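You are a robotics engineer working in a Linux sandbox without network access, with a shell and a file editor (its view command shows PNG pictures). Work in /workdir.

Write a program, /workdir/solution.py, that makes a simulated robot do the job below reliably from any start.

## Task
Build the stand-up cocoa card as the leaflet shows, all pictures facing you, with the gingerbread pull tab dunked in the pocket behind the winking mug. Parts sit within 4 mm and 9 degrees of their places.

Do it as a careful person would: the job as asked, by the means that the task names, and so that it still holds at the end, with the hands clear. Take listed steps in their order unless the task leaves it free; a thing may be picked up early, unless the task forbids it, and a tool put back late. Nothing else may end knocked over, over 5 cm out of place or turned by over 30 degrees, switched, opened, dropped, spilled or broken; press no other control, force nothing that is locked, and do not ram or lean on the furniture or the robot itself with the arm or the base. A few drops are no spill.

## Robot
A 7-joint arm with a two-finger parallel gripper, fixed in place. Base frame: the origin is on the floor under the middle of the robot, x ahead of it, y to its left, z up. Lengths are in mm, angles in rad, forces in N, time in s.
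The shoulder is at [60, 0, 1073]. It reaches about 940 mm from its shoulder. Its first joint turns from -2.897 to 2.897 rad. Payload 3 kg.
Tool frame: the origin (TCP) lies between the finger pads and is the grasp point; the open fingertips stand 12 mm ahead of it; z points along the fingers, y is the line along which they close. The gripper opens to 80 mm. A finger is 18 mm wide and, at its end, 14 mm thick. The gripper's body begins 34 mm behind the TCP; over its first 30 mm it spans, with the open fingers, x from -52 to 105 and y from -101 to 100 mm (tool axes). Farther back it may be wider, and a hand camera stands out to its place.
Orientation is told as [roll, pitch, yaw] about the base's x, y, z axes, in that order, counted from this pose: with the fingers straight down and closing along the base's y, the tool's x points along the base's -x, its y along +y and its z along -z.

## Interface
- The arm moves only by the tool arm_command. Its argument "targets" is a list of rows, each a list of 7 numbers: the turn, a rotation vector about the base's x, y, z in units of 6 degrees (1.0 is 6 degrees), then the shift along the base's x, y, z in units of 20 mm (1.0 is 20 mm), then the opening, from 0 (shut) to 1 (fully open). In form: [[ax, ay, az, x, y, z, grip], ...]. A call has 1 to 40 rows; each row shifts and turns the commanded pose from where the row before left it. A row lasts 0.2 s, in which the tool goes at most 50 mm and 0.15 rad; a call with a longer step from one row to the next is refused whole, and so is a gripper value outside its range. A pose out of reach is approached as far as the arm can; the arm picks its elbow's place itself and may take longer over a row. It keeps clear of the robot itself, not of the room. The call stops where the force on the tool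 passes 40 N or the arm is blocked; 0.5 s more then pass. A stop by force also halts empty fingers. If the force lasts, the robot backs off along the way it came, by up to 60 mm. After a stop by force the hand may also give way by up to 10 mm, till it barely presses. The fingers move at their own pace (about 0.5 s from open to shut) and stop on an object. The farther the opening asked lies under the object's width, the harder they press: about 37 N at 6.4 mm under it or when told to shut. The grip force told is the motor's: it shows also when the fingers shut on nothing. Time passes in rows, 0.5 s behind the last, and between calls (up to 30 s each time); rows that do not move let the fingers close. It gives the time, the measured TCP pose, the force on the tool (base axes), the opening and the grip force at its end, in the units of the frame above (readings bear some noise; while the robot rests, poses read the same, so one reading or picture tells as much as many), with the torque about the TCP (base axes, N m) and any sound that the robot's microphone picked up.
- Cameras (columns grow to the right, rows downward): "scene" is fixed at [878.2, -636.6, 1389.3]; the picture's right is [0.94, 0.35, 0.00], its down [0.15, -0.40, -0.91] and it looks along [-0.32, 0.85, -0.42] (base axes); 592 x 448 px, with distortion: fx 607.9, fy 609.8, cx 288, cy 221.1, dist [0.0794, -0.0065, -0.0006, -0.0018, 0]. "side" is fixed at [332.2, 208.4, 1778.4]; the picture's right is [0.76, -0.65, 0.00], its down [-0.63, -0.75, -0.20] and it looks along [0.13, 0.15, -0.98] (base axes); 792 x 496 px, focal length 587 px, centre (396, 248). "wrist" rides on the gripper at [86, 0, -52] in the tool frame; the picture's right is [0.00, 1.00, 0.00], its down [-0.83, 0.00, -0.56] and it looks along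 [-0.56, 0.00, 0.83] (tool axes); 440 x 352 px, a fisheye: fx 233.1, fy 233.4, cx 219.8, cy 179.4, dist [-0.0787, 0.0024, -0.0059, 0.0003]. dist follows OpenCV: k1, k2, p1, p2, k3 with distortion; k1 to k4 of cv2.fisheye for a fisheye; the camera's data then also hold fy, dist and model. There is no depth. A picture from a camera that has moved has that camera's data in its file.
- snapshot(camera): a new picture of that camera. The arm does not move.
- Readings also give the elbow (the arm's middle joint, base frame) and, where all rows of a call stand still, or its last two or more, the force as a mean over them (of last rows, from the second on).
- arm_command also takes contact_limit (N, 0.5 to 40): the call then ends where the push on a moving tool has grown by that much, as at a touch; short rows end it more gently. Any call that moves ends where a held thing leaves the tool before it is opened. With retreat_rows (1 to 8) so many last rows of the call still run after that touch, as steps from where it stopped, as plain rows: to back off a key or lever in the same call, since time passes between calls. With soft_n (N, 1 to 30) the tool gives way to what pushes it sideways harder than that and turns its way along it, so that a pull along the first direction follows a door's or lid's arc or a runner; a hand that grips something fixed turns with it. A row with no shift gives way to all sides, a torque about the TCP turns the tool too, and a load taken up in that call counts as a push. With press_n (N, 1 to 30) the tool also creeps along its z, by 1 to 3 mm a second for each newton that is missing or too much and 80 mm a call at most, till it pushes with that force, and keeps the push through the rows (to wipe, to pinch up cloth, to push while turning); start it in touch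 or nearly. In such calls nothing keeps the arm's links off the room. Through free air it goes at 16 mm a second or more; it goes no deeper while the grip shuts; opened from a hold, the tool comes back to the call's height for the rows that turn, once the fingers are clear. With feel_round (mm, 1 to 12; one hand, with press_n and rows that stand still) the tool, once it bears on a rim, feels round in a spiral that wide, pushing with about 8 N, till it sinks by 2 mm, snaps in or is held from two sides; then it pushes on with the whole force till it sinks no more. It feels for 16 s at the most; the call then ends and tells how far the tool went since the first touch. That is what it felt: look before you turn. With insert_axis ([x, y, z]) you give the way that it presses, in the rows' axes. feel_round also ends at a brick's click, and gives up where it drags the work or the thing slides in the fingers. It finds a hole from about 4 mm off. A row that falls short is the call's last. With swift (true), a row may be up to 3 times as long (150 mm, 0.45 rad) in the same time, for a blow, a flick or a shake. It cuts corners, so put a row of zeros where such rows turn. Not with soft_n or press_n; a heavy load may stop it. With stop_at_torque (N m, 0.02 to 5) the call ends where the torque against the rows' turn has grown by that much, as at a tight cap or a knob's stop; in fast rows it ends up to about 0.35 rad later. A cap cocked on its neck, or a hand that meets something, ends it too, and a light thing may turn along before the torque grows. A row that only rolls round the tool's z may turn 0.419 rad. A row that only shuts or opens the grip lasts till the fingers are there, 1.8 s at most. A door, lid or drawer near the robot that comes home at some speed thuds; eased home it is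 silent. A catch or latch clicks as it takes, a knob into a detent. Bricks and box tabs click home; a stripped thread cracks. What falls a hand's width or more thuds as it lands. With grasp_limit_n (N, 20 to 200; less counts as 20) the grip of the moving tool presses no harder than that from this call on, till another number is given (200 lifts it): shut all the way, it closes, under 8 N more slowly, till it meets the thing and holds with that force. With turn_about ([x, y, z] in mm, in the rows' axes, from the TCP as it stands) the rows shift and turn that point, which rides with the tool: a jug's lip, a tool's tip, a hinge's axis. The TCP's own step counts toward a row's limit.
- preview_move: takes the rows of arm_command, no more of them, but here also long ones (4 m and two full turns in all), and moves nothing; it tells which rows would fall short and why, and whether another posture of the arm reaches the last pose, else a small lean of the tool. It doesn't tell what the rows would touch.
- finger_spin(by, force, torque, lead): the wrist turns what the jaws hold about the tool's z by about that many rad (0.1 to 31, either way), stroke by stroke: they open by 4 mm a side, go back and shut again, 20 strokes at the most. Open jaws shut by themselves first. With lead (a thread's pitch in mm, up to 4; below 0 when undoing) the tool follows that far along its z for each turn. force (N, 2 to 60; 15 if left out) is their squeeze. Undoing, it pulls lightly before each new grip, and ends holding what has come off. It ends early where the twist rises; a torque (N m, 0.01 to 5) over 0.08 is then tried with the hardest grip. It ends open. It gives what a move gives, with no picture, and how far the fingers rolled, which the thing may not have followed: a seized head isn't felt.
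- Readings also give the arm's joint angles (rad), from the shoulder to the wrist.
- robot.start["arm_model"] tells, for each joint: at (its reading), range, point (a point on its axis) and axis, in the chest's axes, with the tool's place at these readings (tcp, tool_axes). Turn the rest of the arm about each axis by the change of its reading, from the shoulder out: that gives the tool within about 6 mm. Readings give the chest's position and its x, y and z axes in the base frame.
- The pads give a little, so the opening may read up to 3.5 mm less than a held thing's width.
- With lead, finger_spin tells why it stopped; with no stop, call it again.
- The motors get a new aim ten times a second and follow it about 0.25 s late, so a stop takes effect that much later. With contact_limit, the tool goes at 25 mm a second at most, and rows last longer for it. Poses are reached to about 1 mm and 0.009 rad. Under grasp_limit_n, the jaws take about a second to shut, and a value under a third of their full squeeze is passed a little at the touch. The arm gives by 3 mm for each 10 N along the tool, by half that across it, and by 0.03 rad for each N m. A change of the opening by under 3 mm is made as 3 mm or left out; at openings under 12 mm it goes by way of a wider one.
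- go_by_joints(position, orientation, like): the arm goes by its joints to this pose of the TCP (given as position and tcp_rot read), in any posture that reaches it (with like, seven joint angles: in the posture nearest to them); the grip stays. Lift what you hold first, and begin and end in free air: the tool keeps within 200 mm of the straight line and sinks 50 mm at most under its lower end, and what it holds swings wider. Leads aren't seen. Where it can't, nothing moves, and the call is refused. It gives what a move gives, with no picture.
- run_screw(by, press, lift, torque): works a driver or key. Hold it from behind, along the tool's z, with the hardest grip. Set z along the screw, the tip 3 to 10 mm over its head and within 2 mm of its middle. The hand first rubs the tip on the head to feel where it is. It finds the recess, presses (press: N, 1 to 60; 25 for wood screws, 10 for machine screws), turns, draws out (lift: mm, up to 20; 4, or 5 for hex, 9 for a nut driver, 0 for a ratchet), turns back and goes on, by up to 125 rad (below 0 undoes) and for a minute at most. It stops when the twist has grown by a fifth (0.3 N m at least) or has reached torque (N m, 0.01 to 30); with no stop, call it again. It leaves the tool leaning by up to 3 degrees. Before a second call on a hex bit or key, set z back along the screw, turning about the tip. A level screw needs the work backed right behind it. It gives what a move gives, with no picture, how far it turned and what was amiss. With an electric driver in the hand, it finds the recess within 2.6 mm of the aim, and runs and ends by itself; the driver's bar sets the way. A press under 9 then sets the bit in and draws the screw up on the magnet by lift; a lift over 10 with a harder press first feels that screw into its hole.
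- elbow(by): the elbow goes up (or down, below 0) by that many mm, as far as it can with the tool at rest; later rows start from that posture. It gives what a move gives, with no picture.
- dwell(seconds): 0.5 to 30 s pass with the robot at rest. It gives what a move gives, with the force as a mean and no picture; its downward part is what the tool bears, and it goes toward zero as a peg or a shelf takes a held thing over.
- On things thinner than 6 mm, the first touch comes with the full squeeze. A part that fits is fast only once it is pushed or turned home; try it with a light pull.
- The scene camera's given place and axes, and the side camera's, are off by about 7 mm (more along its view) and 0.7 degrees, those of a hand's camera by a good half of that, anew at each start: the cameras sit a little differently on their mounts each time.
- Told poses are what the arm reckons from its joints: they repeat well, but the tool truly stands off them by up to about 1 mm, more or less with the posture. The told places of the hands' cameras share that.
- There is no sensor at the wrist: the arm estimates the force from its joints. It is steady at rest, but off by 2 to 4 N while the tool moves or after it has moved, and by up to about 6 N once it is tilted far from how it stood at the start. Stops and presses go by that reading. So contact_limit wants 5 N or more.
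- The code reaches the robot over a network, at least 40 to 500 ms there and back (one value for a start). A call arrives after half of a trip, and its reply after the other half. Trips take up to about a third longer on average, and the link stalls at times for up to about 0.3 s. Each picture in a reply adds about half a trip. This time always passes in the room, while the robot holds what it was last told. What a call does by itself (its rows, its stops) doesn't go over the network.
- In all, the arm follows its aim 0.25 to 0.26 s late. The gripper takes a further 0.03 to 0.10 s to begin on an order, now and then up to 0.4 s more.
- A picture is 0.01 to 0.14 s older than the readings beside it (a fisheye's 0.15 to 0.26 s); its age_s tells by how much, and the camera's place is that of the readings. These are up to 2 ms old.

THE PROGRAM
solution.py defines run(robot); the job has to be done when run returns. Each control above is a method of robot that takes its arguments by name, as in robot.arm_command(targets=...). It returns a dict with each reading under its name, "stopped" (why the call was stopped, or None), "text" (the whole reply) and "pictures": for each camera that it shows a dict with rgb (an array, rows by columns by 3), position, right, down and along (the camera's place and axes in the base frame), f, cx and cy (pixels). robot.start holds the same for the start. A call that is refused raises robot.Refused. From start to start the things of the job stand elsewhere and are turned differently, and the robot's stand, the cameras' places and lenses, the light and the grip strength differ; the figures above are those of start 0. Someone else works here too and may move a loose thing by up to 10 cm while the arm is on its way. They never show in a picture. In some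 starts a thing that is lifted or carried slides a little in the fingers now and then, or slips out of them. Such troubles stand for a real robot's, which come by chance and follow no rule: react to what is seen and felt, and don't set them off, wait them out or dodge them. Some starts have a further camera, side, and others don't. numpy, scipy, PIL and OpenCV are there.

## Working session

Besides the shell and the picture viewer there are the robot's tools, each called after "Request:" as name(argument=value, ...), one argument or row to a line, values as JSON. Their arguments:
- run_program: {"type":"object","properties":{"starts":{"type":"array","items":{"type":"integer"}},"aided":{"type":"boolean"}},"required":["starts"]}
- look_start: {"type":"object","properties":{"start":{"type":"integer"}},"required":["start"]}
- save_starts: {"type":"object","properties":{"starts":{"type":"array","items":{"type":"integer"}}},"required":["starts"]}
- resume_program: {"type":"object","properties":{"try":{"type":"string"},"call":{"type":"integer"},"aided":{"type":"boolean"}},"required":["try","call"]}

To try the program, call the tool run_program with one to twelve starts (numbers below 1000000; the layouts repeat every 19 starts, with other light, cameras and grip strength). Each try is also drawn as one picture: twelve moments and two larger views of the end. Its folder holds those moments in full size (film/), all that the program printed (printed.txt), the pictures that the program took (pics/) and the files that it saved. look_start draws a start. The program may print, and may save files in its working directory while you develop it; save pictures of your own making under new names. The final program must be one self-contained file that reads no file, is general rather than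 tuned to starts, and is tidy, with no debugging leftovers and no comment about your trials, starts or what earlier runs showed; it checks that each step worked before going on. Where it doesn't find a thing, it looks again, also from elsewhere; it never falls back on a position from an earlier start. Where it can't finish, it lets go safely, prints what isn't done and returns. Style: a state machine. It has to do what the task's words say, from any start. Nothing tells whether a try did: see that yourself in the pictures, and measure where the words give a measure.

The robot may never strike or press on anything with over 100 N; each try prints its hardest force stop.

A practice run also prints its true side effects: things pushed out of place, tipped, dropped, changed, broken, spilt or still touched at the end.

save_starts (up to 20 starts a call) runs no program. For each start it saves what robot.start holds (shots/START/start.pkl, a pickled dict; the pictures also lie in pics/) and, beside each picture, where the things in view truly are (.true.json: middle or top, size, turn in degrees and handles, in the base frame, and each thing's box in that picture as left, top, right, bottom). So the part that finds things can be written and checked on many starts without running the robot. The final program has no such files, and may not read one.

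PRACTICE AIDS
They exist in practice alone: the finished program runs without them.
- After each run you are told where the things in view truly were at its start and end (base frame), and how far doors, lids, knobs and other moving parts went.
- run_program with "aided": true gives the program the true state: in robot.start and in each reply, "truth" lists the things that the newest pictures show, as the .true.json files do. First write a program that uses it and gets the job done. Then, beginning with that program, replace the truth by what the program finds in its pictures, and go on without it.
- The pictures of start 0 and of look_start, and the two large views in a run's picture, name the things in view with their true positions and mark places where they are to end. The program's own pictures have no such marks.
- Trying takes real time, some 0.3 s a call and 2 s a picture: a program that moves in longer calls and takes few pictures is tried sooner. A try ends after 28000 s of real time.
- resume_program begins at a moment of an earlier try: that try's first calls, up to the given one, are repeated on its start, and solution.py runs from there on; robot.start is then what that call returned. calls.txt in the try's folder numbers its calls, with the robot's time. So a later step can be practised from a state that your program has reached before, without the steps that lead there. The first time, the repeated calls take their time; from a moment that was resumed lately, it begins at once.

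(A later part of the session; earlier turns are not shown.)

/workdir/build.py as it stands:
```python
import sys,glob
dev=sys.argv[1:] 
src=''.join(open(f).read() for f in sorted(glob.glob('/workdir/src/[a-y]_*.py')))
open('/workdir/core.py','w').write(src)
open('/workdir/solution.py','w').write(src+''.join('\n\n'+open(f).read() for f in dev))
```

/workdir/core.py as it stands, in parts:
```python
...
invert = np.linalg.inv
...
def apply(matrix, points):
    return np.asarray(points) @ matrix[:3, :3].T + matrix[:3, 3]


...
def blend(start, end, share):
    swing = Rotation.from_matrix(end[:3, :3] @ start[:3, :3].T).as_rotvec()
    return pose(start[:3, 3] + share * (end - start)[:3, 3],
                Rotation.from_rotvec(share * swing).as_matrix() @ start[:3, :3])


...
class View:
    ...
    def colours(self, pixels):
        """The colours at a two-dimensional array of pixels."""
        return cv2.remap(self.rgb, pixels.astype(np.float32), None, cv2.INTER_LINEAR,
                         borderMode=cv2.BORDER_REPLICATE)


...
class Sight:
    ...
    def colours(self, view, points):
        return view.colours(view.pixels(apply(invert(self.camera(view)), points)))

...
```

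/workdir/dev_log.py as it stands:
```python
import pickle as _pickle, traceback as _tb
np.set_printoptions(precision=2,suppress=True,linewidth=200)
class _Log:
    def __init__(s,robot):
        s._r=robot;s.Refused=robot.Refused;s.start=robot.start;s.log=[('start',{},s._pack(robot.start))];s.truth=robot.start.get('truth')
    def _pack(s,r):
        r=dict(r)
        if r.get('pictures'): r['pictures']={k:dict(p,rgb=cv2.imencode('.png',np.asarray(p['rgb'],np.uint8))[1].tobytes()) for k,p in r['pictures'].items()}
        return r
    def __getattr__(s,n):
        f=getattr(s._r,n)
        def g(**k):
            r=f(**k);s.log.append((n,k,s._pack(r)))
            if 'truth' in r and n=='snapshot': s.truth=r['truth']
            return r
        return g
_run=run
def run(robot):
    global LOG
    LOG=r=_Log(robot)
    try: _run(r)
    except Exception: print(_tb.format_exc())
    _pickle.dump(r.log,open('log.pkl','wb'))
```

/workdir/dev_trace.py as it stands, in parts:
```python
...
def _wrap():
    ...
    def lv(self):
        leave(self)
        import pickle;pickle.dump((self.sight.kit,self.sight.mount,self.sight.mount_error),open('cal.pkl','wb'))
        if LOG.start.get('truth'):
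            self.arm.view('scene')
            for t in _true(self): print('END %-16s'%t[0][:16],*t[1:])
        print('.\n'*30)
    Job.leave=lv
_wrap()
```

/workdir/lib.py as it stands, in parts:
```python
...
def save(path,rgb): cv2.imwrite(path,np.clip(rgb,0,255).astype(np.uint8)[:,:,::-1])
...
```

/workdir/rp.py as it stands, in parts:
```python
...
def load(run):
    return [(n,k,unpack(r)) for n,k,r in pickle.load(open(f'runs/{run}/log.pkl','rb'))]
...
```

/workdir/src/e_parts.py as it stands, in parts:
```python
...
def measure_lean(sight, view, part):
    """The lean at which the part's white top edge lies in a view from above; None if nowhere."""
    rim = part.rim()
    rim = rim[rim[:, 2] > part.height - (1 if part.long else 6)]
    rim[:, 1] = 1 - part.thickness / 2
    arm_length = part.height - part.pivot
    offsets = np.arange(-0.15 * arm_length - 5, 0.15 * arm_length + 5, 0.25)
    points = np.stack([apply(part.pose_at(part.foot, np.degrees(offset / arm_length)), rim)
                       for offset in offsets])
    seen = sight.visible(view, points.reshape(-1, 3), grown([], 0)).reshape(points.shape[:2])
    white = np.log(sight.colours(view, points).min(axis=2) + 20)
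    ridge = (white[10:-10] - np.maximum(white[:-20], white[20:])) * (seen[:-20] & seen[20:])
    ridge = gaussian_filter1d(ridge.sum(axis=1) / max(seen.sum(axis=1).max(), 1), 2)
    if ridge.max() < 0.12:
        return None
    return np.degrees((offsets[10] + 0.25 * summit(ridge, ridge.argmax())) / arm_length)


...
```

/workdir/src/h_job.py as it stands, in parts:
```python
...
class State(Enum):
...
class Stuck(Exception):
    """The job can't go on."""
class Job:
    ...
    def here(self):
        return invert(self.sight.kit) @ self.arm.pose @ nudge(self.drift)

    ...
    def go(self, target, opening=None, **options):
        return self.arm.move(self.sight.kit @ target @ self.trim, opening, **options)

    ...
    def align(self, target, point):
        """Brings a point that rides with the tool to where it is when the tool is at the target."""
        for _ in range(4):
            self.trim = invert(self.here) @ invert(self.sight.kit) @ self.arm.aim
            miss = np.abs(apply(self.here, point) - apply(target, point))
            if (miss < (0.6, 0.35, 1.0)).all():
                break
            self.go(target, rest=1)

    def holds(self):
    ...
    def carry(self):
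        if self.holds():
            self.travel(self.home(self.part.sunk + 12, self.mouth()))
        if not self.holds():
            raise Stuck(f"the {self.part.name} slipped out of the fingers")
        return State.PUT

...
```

View /workdir/runs/009_start11/film.png

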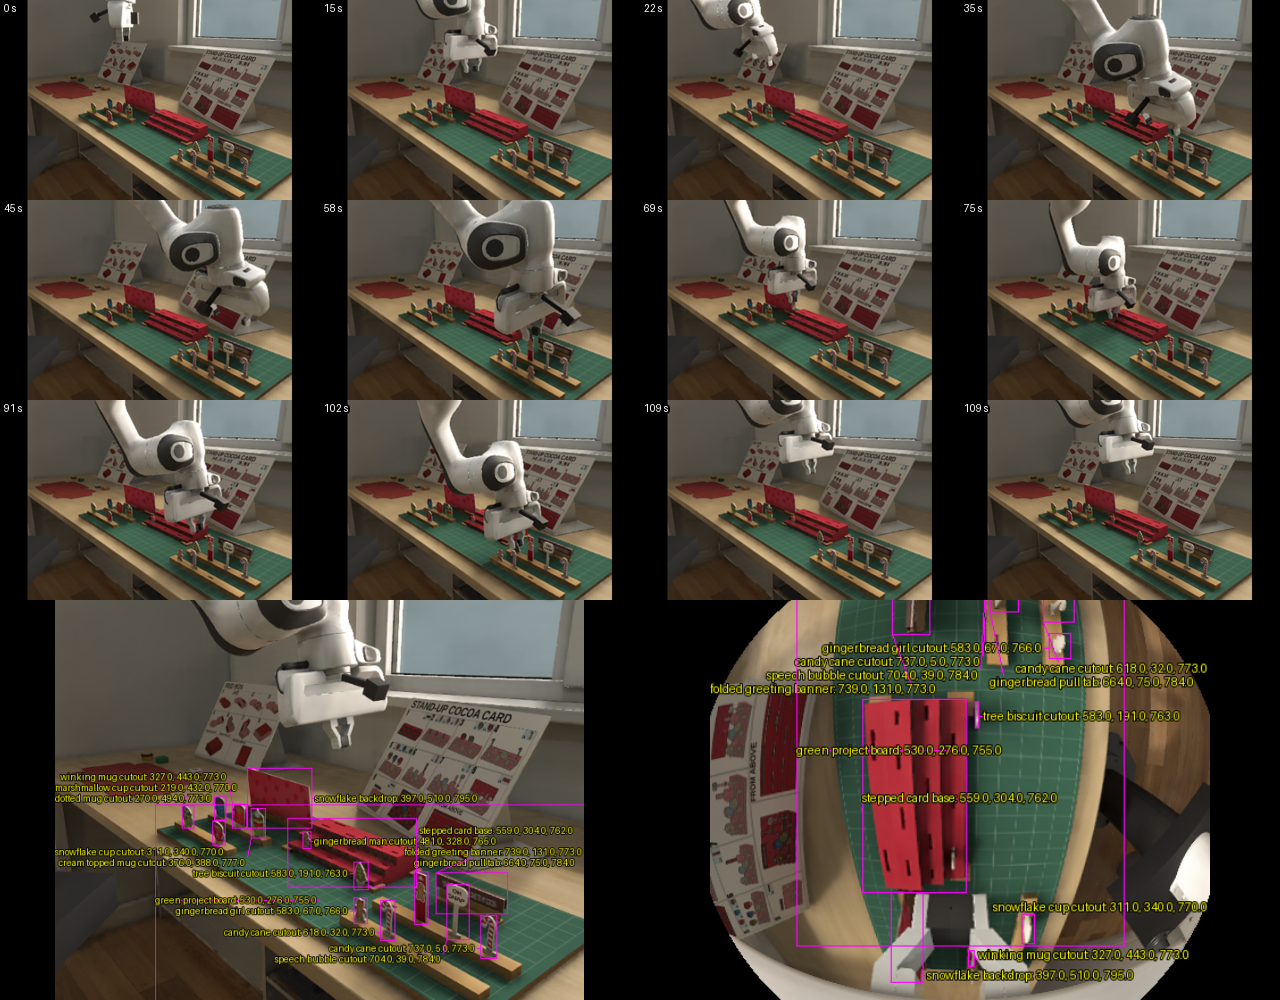

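```bash
cd /workdir && cat > lg.py <<'E'
import sys
from rp import *
L=load(sys.argv[1]);a=int(sys.argv[2]);b=int(sys.argv[3]) if len(sys.argv)>3 else len(L)
kit,mount,me=pickle.load(open(f'runs/{sys.argv[1]}/cal.pkl','rb'))
for i in range(a,min(b,len(L))):
    n,k,r=L[i]
    if n=='snapshot': print(i,'snap',k['camera']);continue
    T=np.array(k.get('targets',[[0]*7]))
    print(i,'r%d'%len(T),'g%.1f'%(T[-1,6]*80),'d',T[:,3:6].sum(0)*20@kit[:3,:3],*['%s=%s'%(a[:5],b) for a,b in k.items() if a!='targets'],'t%.1f'%r['t'],apply(invert(kit),r['position']),'F',np.round(np.array(r['contact_force'])@kit[:3,:3],1),'w',r['width'],r['finger_force'],(r['stopped'] or '')[:60])
E
python3 lg.py 009_start11 32 69; python3 - <<'E'
import sys;sys.path.insert(0,'/workdir')
import os;os.chdir('/workdir')
from rp import *
a=load('009_start9')[34][2]['pictures']['wrist']['rgb'];L=load('009_start11');b=L[34][2]['pictures']['wrist']['rgb']
print(L[70][2]['text'])
save('v/a.png',cv2.resize(np.hstack([a[100:300,120:320],b[100:300,120:320]]),None,fx=3,fy=3,interpolation=cv2.INTER_CUBIC))
E
```

```text
32 r18 g19.3 d [ 564.83 -182.93    0.  ] t58.4 [ 289.4  -156.37  131.87] F [ 2.8 -0.4 -1.9] w 18.9 0.0 
33 r3 g19.3 d [  0.     0.   -67.81] t59.5 [ 288.7  -156.23   63.97] F [ 0.5  0.9 -0.5] w 18.9 0.1 
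34 snap wrist
35 r4 g19.6 d [0. 0. 0.] t61.0 [ 288.84 -156.23   64.17] F [ 0.4  0.6 -0.3] w 18.9 0.0 
36 r4 g19.6 d [ -0.34   2.31 -18.53] conta=7 t62.3 [ 288.06 -154.04   45.97] F [0.9 0.1 0.4] w 18.9 0.1 
37 r4 g0.0 d [0. 0. 0.] grasp=30 t63.9 [ 287.99 -154.39   46.17] F [ 1.2 -1.6  0. ] w 1.6 22.3 
38 r3 g0.0 d [-0.   -1.83 17.4 ] t65.0 [ 288.13 -155.94   63.67] F [ 1.1 -0.2 -0.8] w 1.6 22.0 
39 r3 g0.0 d [-0.    0.   45.52] t66.2 [ 288.34 -156.16  108.37] F [ 0.8 -1.  -1.2] w 1.6 21.6 
40 r12 g0.0 d [-361.53  117.45    0.  ] t69.1 [-73.6  -38.19 109.47] F [ 1.1  0.5 -1.4] w 1.6 22.1 
41 r3 g0.0 d [  0.   0. -40.] t70.3 [-73.39 -37.98  69.07] F [ 1.6 -1.   0. ] w 1.6 22.0 
42 snap wrist
43 r2 g0.0 d [-0.32 -0.85 -0.15] t71.3 [-73.46 -38.62  69.07] F [ 0.6  0.5 -1.2] w 1.6 21.7 
44 r6 g0.0 d [ -0.25  -0.22 -17.15] conta=6 t73.1 [-73.67 -39.11  51.57] F [ 1.2 -1.1 -0.7] w 1.6 22.0 
45 r2 g0.0 d [ 0.  0. -4.] conta=6 t74.0 [-74.02 -39.33  47.47] F [ 0.6 -0.8 -0.1] w 1.6 21.9 
46 r1 g0.0 d [0. 0. 0.] t74.8 [-73.95 -39.26  47.67] F [ 0.8 -0.6  0.1] w 1.6 22.1 
47 r4 g5.5 d [0. 0. 0.] t76.1 [-74.16 -39.04  47.87] F [ 0.5 -1.1 -1.1] w 5.3 0.0 
48 r4 g10.0 d [0. 0. 0.] t77.5 [-74.09 -39.11  47.77] F [ 0.6 -0.8 -1.3] w 10.5 0.0 
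49 r3 g10.0 d [ 0.45  0.21 22.47] t78.6 [-73.17 -39.47  70.27] F [-0.1 -0.5 -1.5] w 10.5 0.0 
50 r4 g24.0 d [0. 0. 0.] t80.1 [-72.89 -39.47  70.27] F [-0.  -0.3 -1.5] w 24.5 0.0 
51 snap wrist
52 r2 g24.0 d [-0.    0.   23.74] t81.2 [-73.31 -39.75  93.07] F [ 0.5 -0.6 -0.7] w 24.5 0.0 
53 r15 g80.0 d [  0.64 -14.14   0.  ] t84.8 [-73.18 -52.76  93.97] F [-0.4 -1.1  0.4] w 79.7 0.0 
54 snap wrist
55 r15 g12.0 d [256.5 -32.    0. ] t91.5 [183.07 -85.77  94.17] F [-0.  -1.7 -1.2] w 12.1 0.0 
56 r2 g12.0 d [  0.   0. -24.] t92.4 [183.42 -86.13  69.57] F [ 0.9 -1.5 -0.4] w 12.1 0.1 
57 snap wrist
58 r4 g12.0 d [0. 0. 0.] t93.9 [183.35 -86.2   69.67] F [ 0.7 -1.6 -0.6] w 12.1 0.2 
59 r2 g12.0 d [-0.18  0.62  0.27] t94.9 [182.86 -84.85  69.67] F [ 1.5 -1.5 -0.7] w 12.1 0.2 
60 r2 g12.0 d [ 0.32 -0.72  0.27] t95.8 [183.07 -86.2   70.87] F [ 2.2 -0.4 -0.8] w 12.1 0.1 
61 r2 g12.0 d [ 0.11  0.62 -0.93] t96.8 [183.14 -84.86  69.57] F [ 2.3 -0.6 -1.1] w 12.1 0.0 
62 r2 g12.0 d [ 0.04 -0.72  0.39] t97.7 [183.28 -86.13  69.67] F [ 2.8  0.4 -0.8] w 12.1 0.0 
63 r5 g12.0 d [  0.   0. -26.] conta=7 t99.3 [183.35 -86.34  43.87] F [1.3 0.4 0.1] w 12.1 0.0 
64 r2 g12.0 d [-0.17  0.76  0.07] t100.2 [183.21 -84.78  44.07] F [ 2.1 -0.6 -0.3] w 12.1 0.0 
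65 r2 g12.0 d [-0.03 -0.79 -0.13] t101.2 [183.14 -86.13  44.07] F [1.4 0.7 0.7] w 12.1 0.1 
66 r2 g12.0 d [ 0.04  0.55 -0.13] t102.1 [183.07 -85.92  44.07] F [1.3 0.6 0. ] w 12.1 0.0 
67 r4 g0.0 d [0. 0. 0.] grasp=30 t103.7 [183.14 -85.99  44.07] F [ 1.2  0.1 -0.1] w 1.9 22.0 
68 r3 g0.0 d [ 0.   0.  17.5] t104.8 [183.21 -85.21  61.67] F [ 0.4 -0.1 -0.8] w 1.9 22.4 
t: 107.3
position: [547.2, 246.6, 818.2]
tcp_rot: [-0.044, 0.209, 2.347]
contact_force: [0.0, -2.3, 0.2]
wrist_torque: [0.28, -0.08, 0.11]
width: 0.0
finger_force: 16.2
joint angles: [-0.019, 0.476, 0.471, 2.231, -0.869, 0.518, -1.185]
elbow: [271.0, 33.0, 1320.1]
joints allow a turn about the tool's z of: [4.538, -2.618]
chest position: [-0.0, -0.0, 1073.1]
chest axes: [[1.0, 0.0, 0.0], [0.0, 1.0, 0.0], [0.0, 0.0, 1.0]]
stopped in row 5: the held thing left the tool; the commanded pose is now the measured one
```

View /workdir/v/a.png

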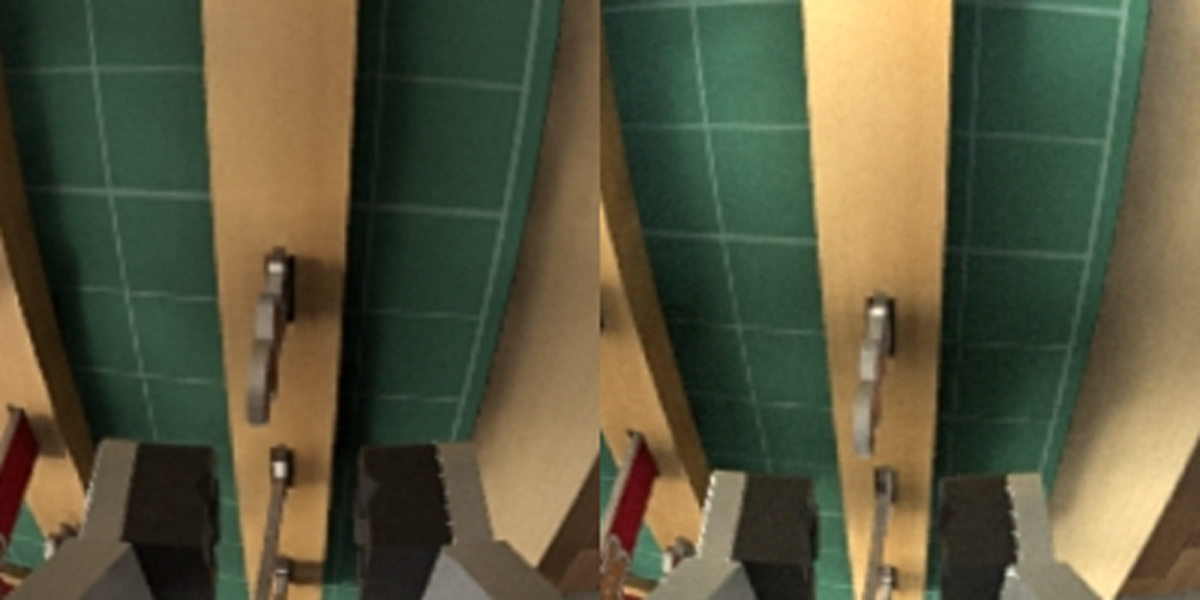

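```bash
cd /workdir && python3 - <<'E'
import re
s=open('src/e_parts.py').read()
s=s.replace("""    white = np.log(sight.colours(view, points).min(axis=2) + 20)
""","""    colours = sight.colours(view, points) + 10
    white = np.log(colours.min(axis=2) ** 1.3 / colours.max(axis=2))
""")
open('src/e_parts.py','w').write(s)
s=open('src/h_job.py').read()
s=s.replace("""        for _ in range(4):
            self.trim = invert(self.here) @ invert(self.sight.kit) @ self.arm.aim
            miss = np.abs(apply(self.here, point) - apply(target, point))
            if (miss < (0.6, 0.35, 1.0)).all():
                break
            self.go(target, rest=1)
""","""        for gain in (1.0, 0.5, 0.5, 0.5):
            miss = np.abs(apply(self.here, point) - apply(target, point))
            if (miss < (0.8, 0.4, 1.2)).all():
                break
            self.trim = blend(self.trim, invert(self.here) @ invert(self.sight.kit) @ self.arm.aim, gain)
            self.go(target, rest=1)
""")
s=s.replace("""            raise Stuck(f"the {self.part.name} slipped out of the fingers")
""","""            print("LOST", self.part.name, self.here[:3, 3])
            self.holding = False
            self.part.foot = None if self.part.name not in ("backdrop", "winking mug") else self.goal
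            self.placed.append(self.part)
            return State.CHOOSE
""")
open('src/h_job.py','w').write(s)
s=open('dev_trace.py').read()
s="""_TR=open('trace.txt','w');_pr=print
def print(*a):
    _pr(*a,file=_TR,flush=True)
    if a and str(a[0]).startswith(('Not','LOST','Trace','short')): _pr(*a)
"""+s.replace("        print('.\\n'*30)\n","")
open('dev_trace.py','w').write(s)
E
python3 build.py dev_trace.py dev_log.py; python3 - <<'E'
import os;os.chdir('/workdir');import sys;sys.path.insert(0,'.')
import pickle
L=pickle.load(open('runs/005_start0/log.pkl','rb'))
print(type(L),type(L[3]))
for e in L[:60]:
    try:
        n,k,r=e
        if 'width' in r and r['width']<3: print({a:b for a,b in k.items() if a!='targets'},r['width'],r['finger_force'])
    except Exception as x: print(x);break
E
```

```text
<class 'list'> <class 'tuple'>
too many values to unpack (expected 3)
```

Request:
run_program(
  starts=[9,11,13,16],
  aided=true,
)

```text
start 9: the program ran to its end; ended at 385 s after 237 calls; force stops 0; side effects: none; picture: runs/010_start9/film.png
truly, at the start (base frame, mm): gingerbread man cutout middle [658.0, 205.0, 764.0], turned -45.0 degrees; tree biscuit cutout middle [630.0, 324.0, 767.0], turned -45.0 degrees; gingerbread girl cutout middle [583.0, 279.0, 766.0], turned -45.0 degrees; candy cane cutout middle [737.0, 218.0, 773.0], turned -45.0 degrees; snowflake cup cutout middle [311.0, 552.0, 770.0], turned -45.0 degrees; marshmallow cup cutout middle [219.0, 644.0, 770.0], turned -45.0 degrees; candy cane cutout middle [618.0, 244.0, 773.0], turned -45.0 degrees; cream topped mug cutout middle [376.0, 600.0, 777.0], turned -45.0 degrees; dotted mug cutout middle [270.0, 706.0, 773.0], turned -45.0 degrees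; winking mug cutout middle [327.0, 655.0, 773.0], turned -45.0 degrees; speech bubble cutout middle [704.0, 251.0, 784.0], turned -45.0 degrees; gingerbread pull tab middle [665.0, 287.0, 784.0], turned -45.0 degrees; snowflake backdrop middle [397.0, 723.0, 795.0], turned -45.0 degrees; folded greeting banner middle [739.0, 343.0, 773.0], turned -45.0 degrees
truly, at the end (base frame, mm): gingerbread man cutout middle [479.0, 539.0, 765.0], turned -45.0 degrees; tree biscuit cutout middle [528.0, 490.0, 768.0], turned -45.0 degrees; gingerbread girl cutout middle [577.0, 440.0, 767.0], turned -45.0 degrees; candy cane cutout middle [617.0, 438.0, 788.0], turned -45.0 degrees; snowflake cup cutout middle [514.0, 542.0, 785.0], turned -45.0 degrees; marshmallow cup cutout middle [562.0, 493.0, 785.0], turned -45.0 degrees; candy cane cutout middle [478.0, 578.0, 788.0], turned -45.0 degrees; cream topped mug cutout middle [375.0, 600.0, 777.0], turned -45.0 degrees; dotted mug cutout middle [269.0, 706.0, 773.0], turned -45.0 degrees; winking mug cutout middle [327.0, 655.0, 773.0], turned -45.0 degrees; speech bubble cutout middle [702.0, 250.0, 784.0], turned -45.0 degrees; gingerbread pull tab middle [662.0, 285.0, 784.0], turned -45.0 degrees; snowflake backdrop middle [396.0, 721.0, 795.0], turned -45.0 degrees; folded greeting banner middle [738.0, 342.0, 773.0], turned -45.0 degrees; green project board middle [529.0, 487.0, 755.0], turned -45.0 degrees; stepped card base middle [556.0, 515.0, 762.0], turned -45.0 degrees
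Not done: no grip

start 11: the program ran to its end; ended at 403 s after 304 calls; force stops 0; side effects: none; picture: runs/010_start11/film.png
truly, at the start (base frame, mm): gingerbread man cutout middle [658.0, -7.0, 764.0], turned -45.0 degrees; tree biscuit cutout middle [630.0, 112.0, 767.0], turned -45.0 degrees; gingerbread girl cutout middle [583.0, 67.0, 766.0], turned -45.0 degrees; candy cane cutout middle [737.0, 5.0, 773.0], turned -45.0 degrees; snowflake cup cutout middle [311.0, 340.0, 770.0], turned -45.0 degrees; marshmallow cup cutout middle [219.0, 432.0, 770.0], turned -45.0 degrees; candy cane cutout middle [618.0, 32.0, 773.0], turned -45.0 degrees; cream topped mug cutout middle [376.0, 388.0, 777.0], turned -45.0 degrees; dotted mug cutout middle [270.0, 494.0, 773.0], turned -45.0 degrees; winking mug cutout middle [327.0, 443.0, 773.0], turned -45.0 degrees; speech bubble cutout middle [704.0, 39.0, 784.0], turned -45.0 degrees; gingerbread pull tab middle [665.0, 75.0, 784.0], turned -45.0 degrees; snowflake backdrop middle [397.0, 511.0, 795.0], turned -45.0 degrees; folded greeting banner middle [739.0, 131.0, 773.0], turned -45.0 degrees; stepped card base middle [559.0, 304.0, 762.0], turned -45.0 degrees; green project board middle [530.0, 276.0, 755.0], turned -45.0 degrees
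truly, at the end (base frame, mm): gingerbread man cutout middle [480.0, 327.0, 765.0], turned -45.0 degrees; tree biscuit cutout middle [529.0, 279.0, 768.0], turned -45.0 degrees; gingerbread girl cutout middle [579.0, 229.0, 767.0], turned -45.0 degrees; candy cane cutout middle [479.0, 366.0, 788.0], turned -44.0 degrees; snowflake cup cutout middle [515.0, 331.0, 785.0], turned -45.0 degrees; marshmallow cup cutout middle [563.0, 283.0, 785.0], turned -45.0 degrees; candy cane cutout middle [619.0, 227.0, 788.0], turned -45.0 degrees; cream topped mug cutout middle [511.0, 375.0, 806.0], turned -45.0 degrees; dotted mug cutout middle [558.0, 326.0, 802.0], turned -45.0 degrees; winking mug cutout middle [349.0, 454.0, 748.0], turned -48.0 degrees; speech bubble cutout middle [703.0, 39.0, 784.0], turned -45.0 degrees; gingerbread pull tab middle [663.0, 74.0, 784.0], turned -45.0 degrees; snowflake backdrop middle [394.0, 508.0, 795.0], turned -45.0 degrees; folded greeting banner middle [738.0, 131.0, 773.0], turned -45.0 degrees; green project board middle [529.0, 275.0, 755.0], turned -45.0 degrees; stepped card base middle [558.0, 304.0, 762.0], turned -45.0 degrees
Not done: no grip

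start 13: the program ran to its end; ended at 406 s after 283 calls; force stops 0; side effects: none; picture: runs/010_start13/film.png
truly, at the start (base frame, mm): gingerbread man cutout middle [693.0, -42.0, 764.0], turned -45.0 degrees; tree biscuit cutout middle [666.0, 77.0, 767.0], turned -45.0 degrees; gingerbread girl cutout middle [619.0, 32.0, 766.0], turned -45.0 degrees; candy cane cutout middle [772.0, -30.0, 773.0], turned -45.0 degrees; snowflake cup cutout middle [346.0, 304.0, 770.0], turned -45.0 degrees; marshmallow cup cutout middle [254.0, 396.0, 770.0], turned -45.0 degrees; candy cane cutout middle [654.0, -3.0, 773.0], turned -45.0 degrees; cream topped mug cutout middle [411.0, 352.0, 777.0], turned -45.0 degrees; dotted mug cutout middle [305.0, 459.0, 773.0], turned -45.0 degrees; winking mug cutout middle [362.0, 407.0, 773.0], turned -45.0 degrees; speech bubble cutout middle [739.0, 4.0, 784.0], turned -45.0 degrees; gingerbread pull tab middle [700.0, 40.0, 784.0], turned -45.0 degrees; snowflake backdrop middle [433.0, 475.0, 795.0], turned -45.0 degrees; folded greeting banner middle [774.0, 95.0, 773.0], turned -45.0 degrees; stepped card base middle [594.0, 269.0, 762.0], turned -45.0 degrees; green project board middle [566.0, 240.0, 755.0], turned -45.0 degrees
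truly, at the end (base frame, mm): gingerbread man cutout middle [514.0, 291.0, 765.0], turned -45.0 degrees; tree biscuit cutout middle [563.0, 242.0, 768.0], turned -45.0 degrees; gingerbread girl cutout middle [613.0, 193.0, 767.0], turned -45.0 degrees; candy cane cutout middle [513.0, 330.0, 788.0], turned -45.0 degrees; snowflake cup cutout middle [550.0, 293.0, 785.0], turned -45.0 degrees; marshmallow cup cutout middle [597.0, 246.0, 785.0], turned -45.0 degrees; candy cane cutout middle [653.0, 191.0, 788.0], turned -45.0 degrees; cream topped mug cutout middle [544.0, 338.0, 806.0], turned -45.0 degrees; dotted mug cutout middle [592.0, 290.0, 802.0], turned -45.0 degrees; winking mug cutout middle [360.0, 405.0, 773.0], turned -45.0 degrees; speech bubble cutout middle [738.0, 3.0, 784.0], turned -45.0 degrees; gingerbread pull tab middle [698.0, 38.0, 784.0], turned -45.0 degrees; snowflake backdrop middle [429.0, 472.0, 795.0], turned -45.0 degrees; folded greeting banner middle [773.0, 95.0, 773.0], turned -45.0 degrees; green project board middle [564.0, 239.0, 755.0], turned -45.0 degrees; stepped card base middle [592.0, 267.0, 762.0], turned -45.0 degrees
Not done: no grip

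start 16: the program ran to its end; ended at 468 s after 302 calls; force stops 0; side effects: none; picture: runs/010_start16/film.png
truly, at the start (base frame, mm): gingerbread man cutout middle [693.0, 170.0, 764.0], turned -45.0 degrees; tree biscuit cutout middle [666.0, 289.0, 767.0], turned -45.0 degrees; gingerbread girl cutout middle [619.0, 244.0, 766.0], turned -45.0 degrees; candy cane cutout middle [772.0, 182.0, 773.0], turned -45.0 degrees; snowflake cup cutout middle [346.0, 517.0, 770.0], turned -45.0 degrees; marshmallow cup cutout middle [254.0, 609.0, 770.0], turned -45.0 degrees; candy cane cutout middle [654.0, 209.0, 773.0], turned -45.0 degrees; cream topped mug cutout middle [411.0, 565.0, 777.0], turned -45.0 degrees; dotted mug cutout middle [305.0, 671.0, 773.0], turned -45.0 degrees; winking mug cutout middle [362.0, 619.0, 773.0], turned -45.0 degrees; speech bubble cutout middle [739.0, 216.0, 784.0], turned -45.0 degrees; gingerbread pull tab middle [700.0, 252.0, 784.0], turned -45.0 degrees; snowflake backdrop middle [433.0, 687.0, 795.0], turned -45.0 degrees; folded greeting banner middle [774.0, 308.0, 773.0], turned -45.0 degrees
truly, at the end (base frame, mm): gingerbread man cutout middle [513.0, 502.0, 765.0], turned -45.0 degrees; tree biscuit cutout middle [562.0, 453.0, 768.0], turned -45.0 degrees; gingerbread girl cutout middle [613.0, 403.0, 767.0], turned -44.0 degrees; candy cane cutout middle [512.0, 540.0, 789.0], turned -45.0 degrees; snowflake cup cutout middle [549.0, 505.0, 785.0], turned -45.0 degrees; marshmallow cup cutout middle [597.0, 457.0, 785.0], turned -45.0 degrees; candy cane cutout middle [652.0, 402.0, 788.0], turned -45.0 degrees; cream topped mug cutout middle [542.0, 548.0, 806.0], turned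 -45.0 degrees; dotted mug cutout middle [592.0, 501.0, 802.0], turned -45.0 degrees; winking mug cutout middle [360.0, 616.0, 773.0], turned -45.0 degrees; speech bubble cutout middle [738.0, 214.0, 784.0], turned -45.0 degrees; gingerbread pull tab middle [698.0, 249.0, 784.0], turned -45.0 degrees; snowflake backdrop middle [429.0, 683.0, 795.0], turned -45.0 degrees; folded greeting banner middle [773.0, 307.0, 773.0], turned -45.0 degrees; green project board middle [564.0, 450.0, 755.0], turned -45.0 degrees; stepped card base middle [591.0, 478.0, 762.0], turned -45.0 degrees
Not done: no grip
```

```bash
cd /workdir && for s in 9 11 13 16; do echo == $s; grep -v "^END" runs/010_start$s/trace.txt | grep -E "TOOK|put|check|HELD|Not|short" | cut -c1-150 | sed -e 's/look #/#/; s/drift \[[^]]*\]//' ; done | head -150; grep END runs/010_start11/trace.txt
```

```text
== 9
TOOK gingerbread man [ 0.1   0.   33.32] 6.0 0.0 lean -0.1 w 1.6 30.1
  #47 t90 agree 0.85 [-69.71 -35.28  68.95]  HELD true-est [-0.21 -2.23  0.12] yaw 0 tilt 1
   put gingerbread man [0. 0. 0.] left 0.1 None
   check gingerbread man True lean 0.7 du 0.5 dz -0.3 score 0.85
TOOK tree biscuit [ 0.19  0.   30.79] 0.0 3.0 lean -0.9 w 1.8 30.3
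  #76 t136 agree 0.87 [ -2.09 -37.57  67.33]  HELD true-est [ 0.   -2.22 -0.31] yaw 0 tilt 3
   put tree biscuit [0.   0.25 0.  ] left 0.5 None
   check tree biscuit True lean 1.4 du 0.7 dz 0.1 score 0.96
TOOK gingerbread girl [ 0.28  0.   31.17] 0.0 0.0 lean 5.0 w 1.8 30.1
  #105 t180 agree 0.82 [ 70.27 -34.27  66.69]  HELD true-est [-0.09 -3.19  0.23] yaw 0 tilt 0
   put gingerbread girl [0. 0. 0.] left 0.6 None
   check gingerbread girl True lean 1.3 du -0.7 dz -2.3 score 0.85
TOOK snowflake cup [ 1.34  0.   38.05] 0.0 0.0 lean -0.1 w 1.8 29.6
  #129 t217 agree 0.69 [-44.83  -8.96  87.38]  HELD true-est [-0.11 -2.38 -0.08] yaw 0 tilt 0
   put snowflake cup [0. 0. 0.] left 0.7 None
   check snowflake cup True lean 1.6 du -0.0 dz 0.5 score 0.96
TOOK marshmallow cup [-0.97  0.   37.25] 0.0 0.0 lean -0.1 w 1.8 30.5
  #154 t257 agree 0.70 [21.46 -9.58 86.54]  HELD true-est [ 0.43 -2.5  -0.05] yaw 0 tilt 0
   put marshmallow cup [0. 0. 0.] left 0.9 None
   check marshmallow cup True lean 1.5 du 0.4 dz 0.6 score 0.97
TOOK left candy cane [-4.46  0.   44.42] 0.0 3.0 lean 3.8 w 1.8 30.4
  #180 t298 agree 0.69 [-100.37  -14.04   93.98]  HELD true-est [-0.71 -1.51  0.15] yaw 0 tilt 3
   put left candy cane [0.   0.25 0.  ] left 8.0 stopped in row 6: the force on the tool changed by as much as was asked; the commanded pose now lies 
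  #186 t306 agree 0.70 [-105.07  -13.82   94.41]  HELD true-est [-1.38 -1.55 -0.26] yaw 0 tilt 3
   put left candy cane [0.   1.05 0.  ] left 9.2 stopped in row 6: the force on the tool changed by as much as was asked; the commanded pose now lies 
  #191 t312 agree 0.70 [-104.13  -13.88   92.16]  HELD true-est [-0.38 -2.08  0.99] yaw 0 tilt 2
   put left candy cane [ 0.   -0.55  0.  ] left 1.2 None
   check left candy cane True lean 1.4 du 0.5 dz -1.7 score 0.74
TOOK right candy cane [-0.61  0.   43.09] 0.0 0.0 lean -0.4 w 2.4 29.7
  #219 t355 agree 0.80 [98.33 -7.85 92.89]  HELD true-est [-1.01 -2.64 -0.05] yaw 0 tilt 0
   put right candy cane [0. 0. 0.] left 0.3 None
   check right candy cane True lean 1.2 du -0.2 dz -0.0 score 0.87
Not done: no grip
== 11
TOOK gingerbread man [ 0.22  0.   33.46] 6.0 0.0 lean -0.0 w 1.6 21.6
  #43 t71 agree 0.84 [-71.06 -37.08  69.18]  HELD true-est [0.54 0.34 0.03] yaw 0 tilt 1
   put gingerbread man [0. 0. 0.] left 0.9 None
   check gingerbread man True lean -1.1 du 0.4 dz 0.3 score 0.80
TOOK tree biscuit [-0.14  0.   31.15] 0.0 3.0 lean -0.3 w 1.9 22.5
  #72 t108 agree 0.83 [ -3.25 -40.98  66.61]  HELD true-est [ 0.9   1.23 -3.23] yaw 0 tilt 3
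   put tree biscuit [0.   0.25 0.  ] left 9.6 stopped in row 6: the force on the tool changed by as much as was asked; the commanded pose now lies on 
  #75 t111 agree 0.74 [ -2.8  -41.1   66.13]  HELD true-est [ 0.38  1.22 -2.76] yaw 0 tilt 3
   put tree biscuit [0.   1.05 0.  ] left 10.7 stopped in row 6: the force on the tool changed by as much as was asked; the commanded pose now lies on
  #79 t115 agree 0.72 [ -3.85 -39.36  67.06]  HELD true-est [ 1.41  1.16 -2.68] yaw 0 tilt 2
   put tree biscuit [ 0.   -0.55  0.  ] left 2.5 stopped in row 2: the force on the tool changed by as much as was asked; the commanded pose now lies 
   check tree biscuit True lean -0.6 du 0.2 dz 0.5 score 0.95
TOOK gingerbread girl [-0.48  0.   31.62] 0.0 0.0 lean -0.3 w 1.9 22.3
  #104 t147 agree 0.80 [ 68.97 -37.66  66.69]  HELD true-est [-0.23  0.97  0.67] yaw 0 tilt 0
   put gingerbread girl [0. 0. 0.] left 1.6 None
   check gingerbread girl True lean -2.3 du 0.1 dz 0.1 score 0.93
TOOK snowflake cup [ 1.34  0.   38.06] 0.0 0.0 lean -0.1 w 1.9 21.8
  #130 t179 agree 0.73 [-46.22 -10.78  86.91]  HELD true-est [ 0.64  1.64 -2.6 ] yaw 0 tilt 1
   put snowflake cup [0. 0. 0.] left 11.1 stopped in row 6: the force on the tool changed by as much as was asked; the commanded pose now lies on the 
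  #133 t182 agree 0.74 [-46.37 -11.79  87.33]  HELD true-est [ 0.13  1.96 -3.03] yaw 0 tilt 1
   put snowflake cup [0.  0.8 0. ] left 12.7 stopped in row 6: the force on the tool changed by as much as was asked; the commanded pose now lies on t
  #137 t186 agree 0.69 [-45.64 -10.29  87.1 ]  HELD true-est [ 0.04  1.1  -1.79] yaw 0 tilt 1
   put snowflake cup [ 0.  -0.8  0. ] left 1.5 None
   check snowflake cup True lean -0.5 du -0.2 dz 0.7 score 0.97
TOOK marshmallow cup [-0.7   0.   38.52] 0.0 0.0 lean 0.1 w 1.9 21.8
  #161 t217 agree 0.76 [ 20.02 -12.27  87.33]  HELD true-est [-0.62  1.73  0.44] yaw 0 tilt 0
   put marshmallow cup [0. 0. 0.] left 8.5 stopped in row 6: the force on the tool changed by as much as was asked; the commanded pose now lies on the
  #166 t222 agree 0.68 [19.77 -9.3  88.03]  HELD true-est [-0.64  1.52  0.75] yaw 1 tilt 1
   put marshmallow cup [0.  0.8 0. ] left 8.2 stopped in row 6: the force on the tool changed by as much as was asked; the commanded pose now lies on 
  #170 t226 agree 0.72 [ 19.63 -10.84  88.51]  HELD true-est [-0.28  1.67  0.26] yaw 0 tilt 0
   put marshmallow cup [ 0.  -0.8  0. ] left 1.1 None
   check marshmallow cup True lean -0.5 du -0.9 dz 0.8 score 0.97
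TOOK left candy cane [-4.08  0.   44.76] 0.0 3.0 lean -0.1 w 1.9 22.3
  #193 t258 agree 0.73 [-101.52  -14.67   93.91]  HELD true-est [-1.16  1.22  1.56] yaw 0 tilt 3
   put left candy cane [0.   0.25 0.  ] left 5.5 stopped in row 2: the force on the tool changed by as much as was asked; the commanded pose now lies 
   check left candy cane True lean -0.2 du 0.8 dz 0.6 score 0.87
TOOK right candy cane [-1.04  0.   43.17] 0.0 0.0 lean -0.2 w 2.5 21.5
  #219 t291 agree 0.78 [ 99.57 -10.25  93.1 ]  HELD true-est [-0.49  0.44  0.81] yaw 0 tilt 0
   put right candy cane [0. 0. 0.] left 5.8 stopped in row 6: the force on the tool changed by as much as was asked; the commanded pose now lies on th
   check right candy cane True lean -0.3 du -0.1 dz -0.0 score 0.89
TOOK cream topped mug [ 0.9   0.   47.59] 5.0 0.0 lean -0.0 w 2.5 22.2
  #244 t324 agree 0.82 [-78.44  14.53 111.17]  HELD true-est [-0.07  1.78 -0.8 ] yaw 0 tilt 0
   put cream topped mug [0. 0. 0.] left 0.7 None
   check cream topped mug True lean -0.5 du -0.0 dz 0.5 score 0.96
TOOK dotted mug [ 1.91  0.   45.06] 5.0 0.0 lean 0.3 w 1.9 21.8
  #271 t360 agree 0.87 [-10.1   14.87 109.27]  HELD true-est [-0.19  2.04  0.06] yaw 0 tilt 0
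   put dotted mug [0. 0. 0.] left 8.2 stopped in row 6: the force on the tool changed by as much as was asked; the commanded pose now lies on the row'
  #275 t364 agree 0.88 [ -8.26  15.89 108.02]  HELD true-est [-1.19  1.93  0.28] yaw 0 tilt 1
   put dotted mug [0.  0.8 0. ] left 8.9 stopped in row 6: the force on the tool changed by as much as was asked; the commanded pose now lies on the r
  #280 t369 agree 0.87 [-10.44  16.52 108.18]  HELD true-est [-0.24  2.57  0.08] yaw 0 tilt 1
   put dotted mug [ 0.  -0.8  0. ] left 0.3 None
   check dotted mug True lean -2.8 du -0.4 dz 1.0 score 0.96
Not done: no grip
== 13
TOOK gingerbread man [ 0.3   0.   33.45] 6.0 0.0 lean -0.1 w 1.7 20.2
  #43 t75 agree 0.87 [-69.99 -35.78  69.5 ]  HELD true-est [-0.17 -1.42 -0.3 ] yaw 0 tilt 0
   put gingerbread man [0. 0. 0.] left 0.6 None
   check gingerbread man True lean 1.3 du 0.4 dz -0.1 score 0.77
TOOK tree biscuit [-0.25  0.   30.86] 0.0 3.0 lean -0.1 w 2.0 20.3
  #67 t110 agree 0.86 [ -3.21 -39.28  67.66]  HELD true-est [-1.19 -1.62  0.43] yaw 0 tilt 3
   put tree biscuit [0.   0.25 0.  ] left 0.8 None
   check tree biscuit True lean 0.7 du -0.6 dz -0.2 score 0.96
TOOK gingerbread girl [-0.72  0.   30.52] 0.0 0.0 lean -0.2 w 2.0 19.5
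  #92 t144 agree 0.85 [ 67.89 -36.07  66.02]  HELD true-est [-0.49 -1.08  0.26] yaw 0 tilt 0
   put gingerbread girl [0. 0. 0.] left 1.5 None
   check gingerbread girl True lean 0.6 du -0.7 dz 0.1 score 0.91
TOOK snowflake cup [ 1.52  0.   38.39] 0.0 0.0 lean -0.2 w 2.0 19.7
  #117 t177 agree 0.84 [-46.42  -9.1   89.01]  HELD true-est [ 0.59 -1.12 -1.37] yaw 0 tilt 0
   put snowflake cup [0. 0. 0.] left 1.3 None
   check snowflake cup True lean 0.3 du 0.4 dz 0.2 score 0.95
TOOK marshmallow cup [-1.04  0.   38.36] 0.0 0.0 lean -0.1 w 2.0 19.7
  #142 t212 agree 0.86 [20.17 -9.46 88.99]  HELD true-est [ 0.46 -1.54 -0.37] yaw 0 tilt 0
   put marshmallow cup [0. 0. 0.] left 0.9 None
   check marshmallow cup True lean 1.2 du -0.5 dz 0.5 score 0.97
TOOK left candy cane [-4.17  0.   43.86] 0.0 3.0 lean 0.0 w 2.0 20.3
  #170 t251 agree 0.74 [-102.26  -13.43   94.41]  HELD true-est [ 0.33 -1.12  0.16] yaw 0 tilt 3
   put left candy cane [0.   0.25 0.  ] left 7.3 stopped in row 6: the force on the tool changed by as much as was asked; the commanded pose now lies 
  #175 t256 agree 0.72 [-103.15  -12.6    91.95]  HELD true-est [-0.11 -0.41  0.63] yaw 0 tilt 3
   put left candy cane [0.   1.05 0.  ] left 6.3 stopped in row 6: the force on the tool changed by as much as was asked; the commanded pose now lies 
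  #179 t261 agree 0.78 [-101.57  -14.45   94.41]  HELD true-est [-0.28 -1.39  0.18] yaw 0 tilt 3
   put left candy cane [ 0.   -0.55  0.  ] left 0.6 None
   check left candy cane True lean 1.3 du 0.8 dz -0.1 score 0.85
TOOK right candy cane [-1.07  0.   43.33] 0.0 0.0 lean -0.4 w 2.0 20.1
  #210 t300 agree 0.83 [100.31  -7.64  93.85]  HELD true-est [-1.11 -1.26  0.23] yaw 0 tilt 1
   put right candy cane [0. 0. 0.] left 0.6 None
   check right candy cane True lean -0.1 du -0.0 dz 0.2 score 0.90
TOOK cream topped mug [ 1.14  0.   47.27] 5.0 0.0 lean 0.1 w 2.4 19.4
  #236 t336 agree 0.79 [-76.79  19.3  111.49]  HELD true-est [-0.25 -1.3  -0.5 ] yaw 0 tilt 0
   put cream topped mug [0. 0. 0.] left 1.4 None
   check cream topped mug True lean 0.8 du -0.7 dz 0.1 score 0.95
TOOK dotted mug [ 0.88  0.   43.06] 5.0 0.0 lean 0.1 w 2.0 20.1
  #260 t372 agree 0.85 [ -8.08  20.77 107.56]  HELD true-est [-1.39 -1.39 -0.27] yaw 0 tilt 0
   put dotted mug [0. 0. 0.] left 1.1 None
   check dotted mug True lean 1.0 du -0.6 dz 0.5 score 0.94
Not done: no grip
== 16
TOOK gingerbread man [-0.32  0.   33.96] 6.0 0.0 lean -0.1 w 1.9 19.7
  #43 t83 agree 0.87 [-70.83 -37.93  68.65]  HELD true-est [-0.39 -1.73  0.06] yaw 0 tilt 0
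   put gingerbread man [0. 0. 0.] left 1.0 None
   check gingerbread man True lean 1.1 du -0.3 dz -0.1 score 0.89
TOOK tree biscuit [-0.33  0.   30.65] 0.0 3.0 lean -0.2 w 1.9 19.4
  #67 t121 agree 0.85 [ -3.98 -40.02  66.21]  HELD true-est [-0.85 -1.95  0.67] yaw 0 tilt 4
   put tree biscuit [0.   0.25 0.  ] left 0.4 None
   check tree biscuit True lean 1.2 du -0.1 dz -0.4 score 0.96
TOOK gingerbread girl [ 0.17  0.   31.52] 0.0 0.0 lean -0.3 w 1.9 19.8
  #96 t162 agree 0.79 [ 68.3  -37.03  66.2 ]  HELD true-est [ 0.33 -1.93  0.07] yaw 0 tilt 0
   put gingerbread girl [0. 0. 0.] left 0.6 None
   check gingerbread girl True lean 1.6 du -0.0 dz 0.1 score 0.91
TOOK snowflake cup [ 1.11  0.   38.24] 0.0 0.0 lean -0.1 w 1.9 20.0
  #121 t199 agree 0.74 [-46.62 -10.02  87.47]  HELD true-est [ 0.74 -2.02 -0.98] yaw 0 tilt 0
   put snowflake cup [0. 0. 0.] left 8.4 stopped in row 6: the force on the tool changed by as much as was asked; the commanded pose now lies on the r
  #125 t204 agree 0.73 [-46.24  -9.93  88.3 ]  HELD true-est [ 0.27 -2.26 -0.81] yaw 0 tilt 0
   put snowflake cup [0.  0.8 0. ] left 8.7 stopped in row 6: the force on the tool changed by as much as was asked; the commanded pose now lies on th
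  #131 t212 agree 0.75 [-47.27 -10.18  87.27]  HELD true-est [ 0.   -1.86 -0.78] yaw 0 tilt 0
   put snowflake cup [ 0.  -0.8  0. ] left 0.7 None
END gingerbread man  [-72.18 -39.57  24.  ] 0.0 0 [ 5. 44.]
END tree biscuit cut [ -3.59 -38.86  27.  ] 0.0 0 [ 5. 49.]
END gingerbread girl [ 67.12 -38.86  26.  ] 0.0 0 [ 5. 47.]
END candy cane cutou [-100.46  -12.7    47.  ] 1.0 0 [18. 76.]
END snowflake cup cu [-50.26 -11.99  44.  ] 0.0 0 [18. 69.]
END marshmallow cup  [ 17.62 -11.99  44.  ] 0.0 0 [18. 69.]
END candy cane cutou [ 96.82 -11.99  47.  ] 0.0 0 [18. 76.]
END cream topped mug [-84.2   16.29  65.  ] 0.0 4 [33. 98.]
END dotted mug cutou [-16.32  14.88  61.  ] 0.0 0 [33. 89.]
END winking mug cuto [-254.61  -42.4     7.  ] -3.0 101 [-3. 17.]
END speech bubble cu [289.15 -85.53  43.  ] 0.0 0 [ 3. 83.]
END gingerbread pull [236.12 -89.06  43.  ] 0.0 6 [ 3. 82.]
END snowflake backdr [-260.98   27.61   54.  ] 0.0 6 [  4. 105.]
END folded greeting  [248.85   4.27  32.  ] 0.0 0 [22. 42.]
END green project bo [ -0.76 -41.69  14.  ] 0.0 0 [-11.  40.]
END stepped card bas [-0.76 -0.68 21.  ] 0.0 0 [ 0. 42.]
```

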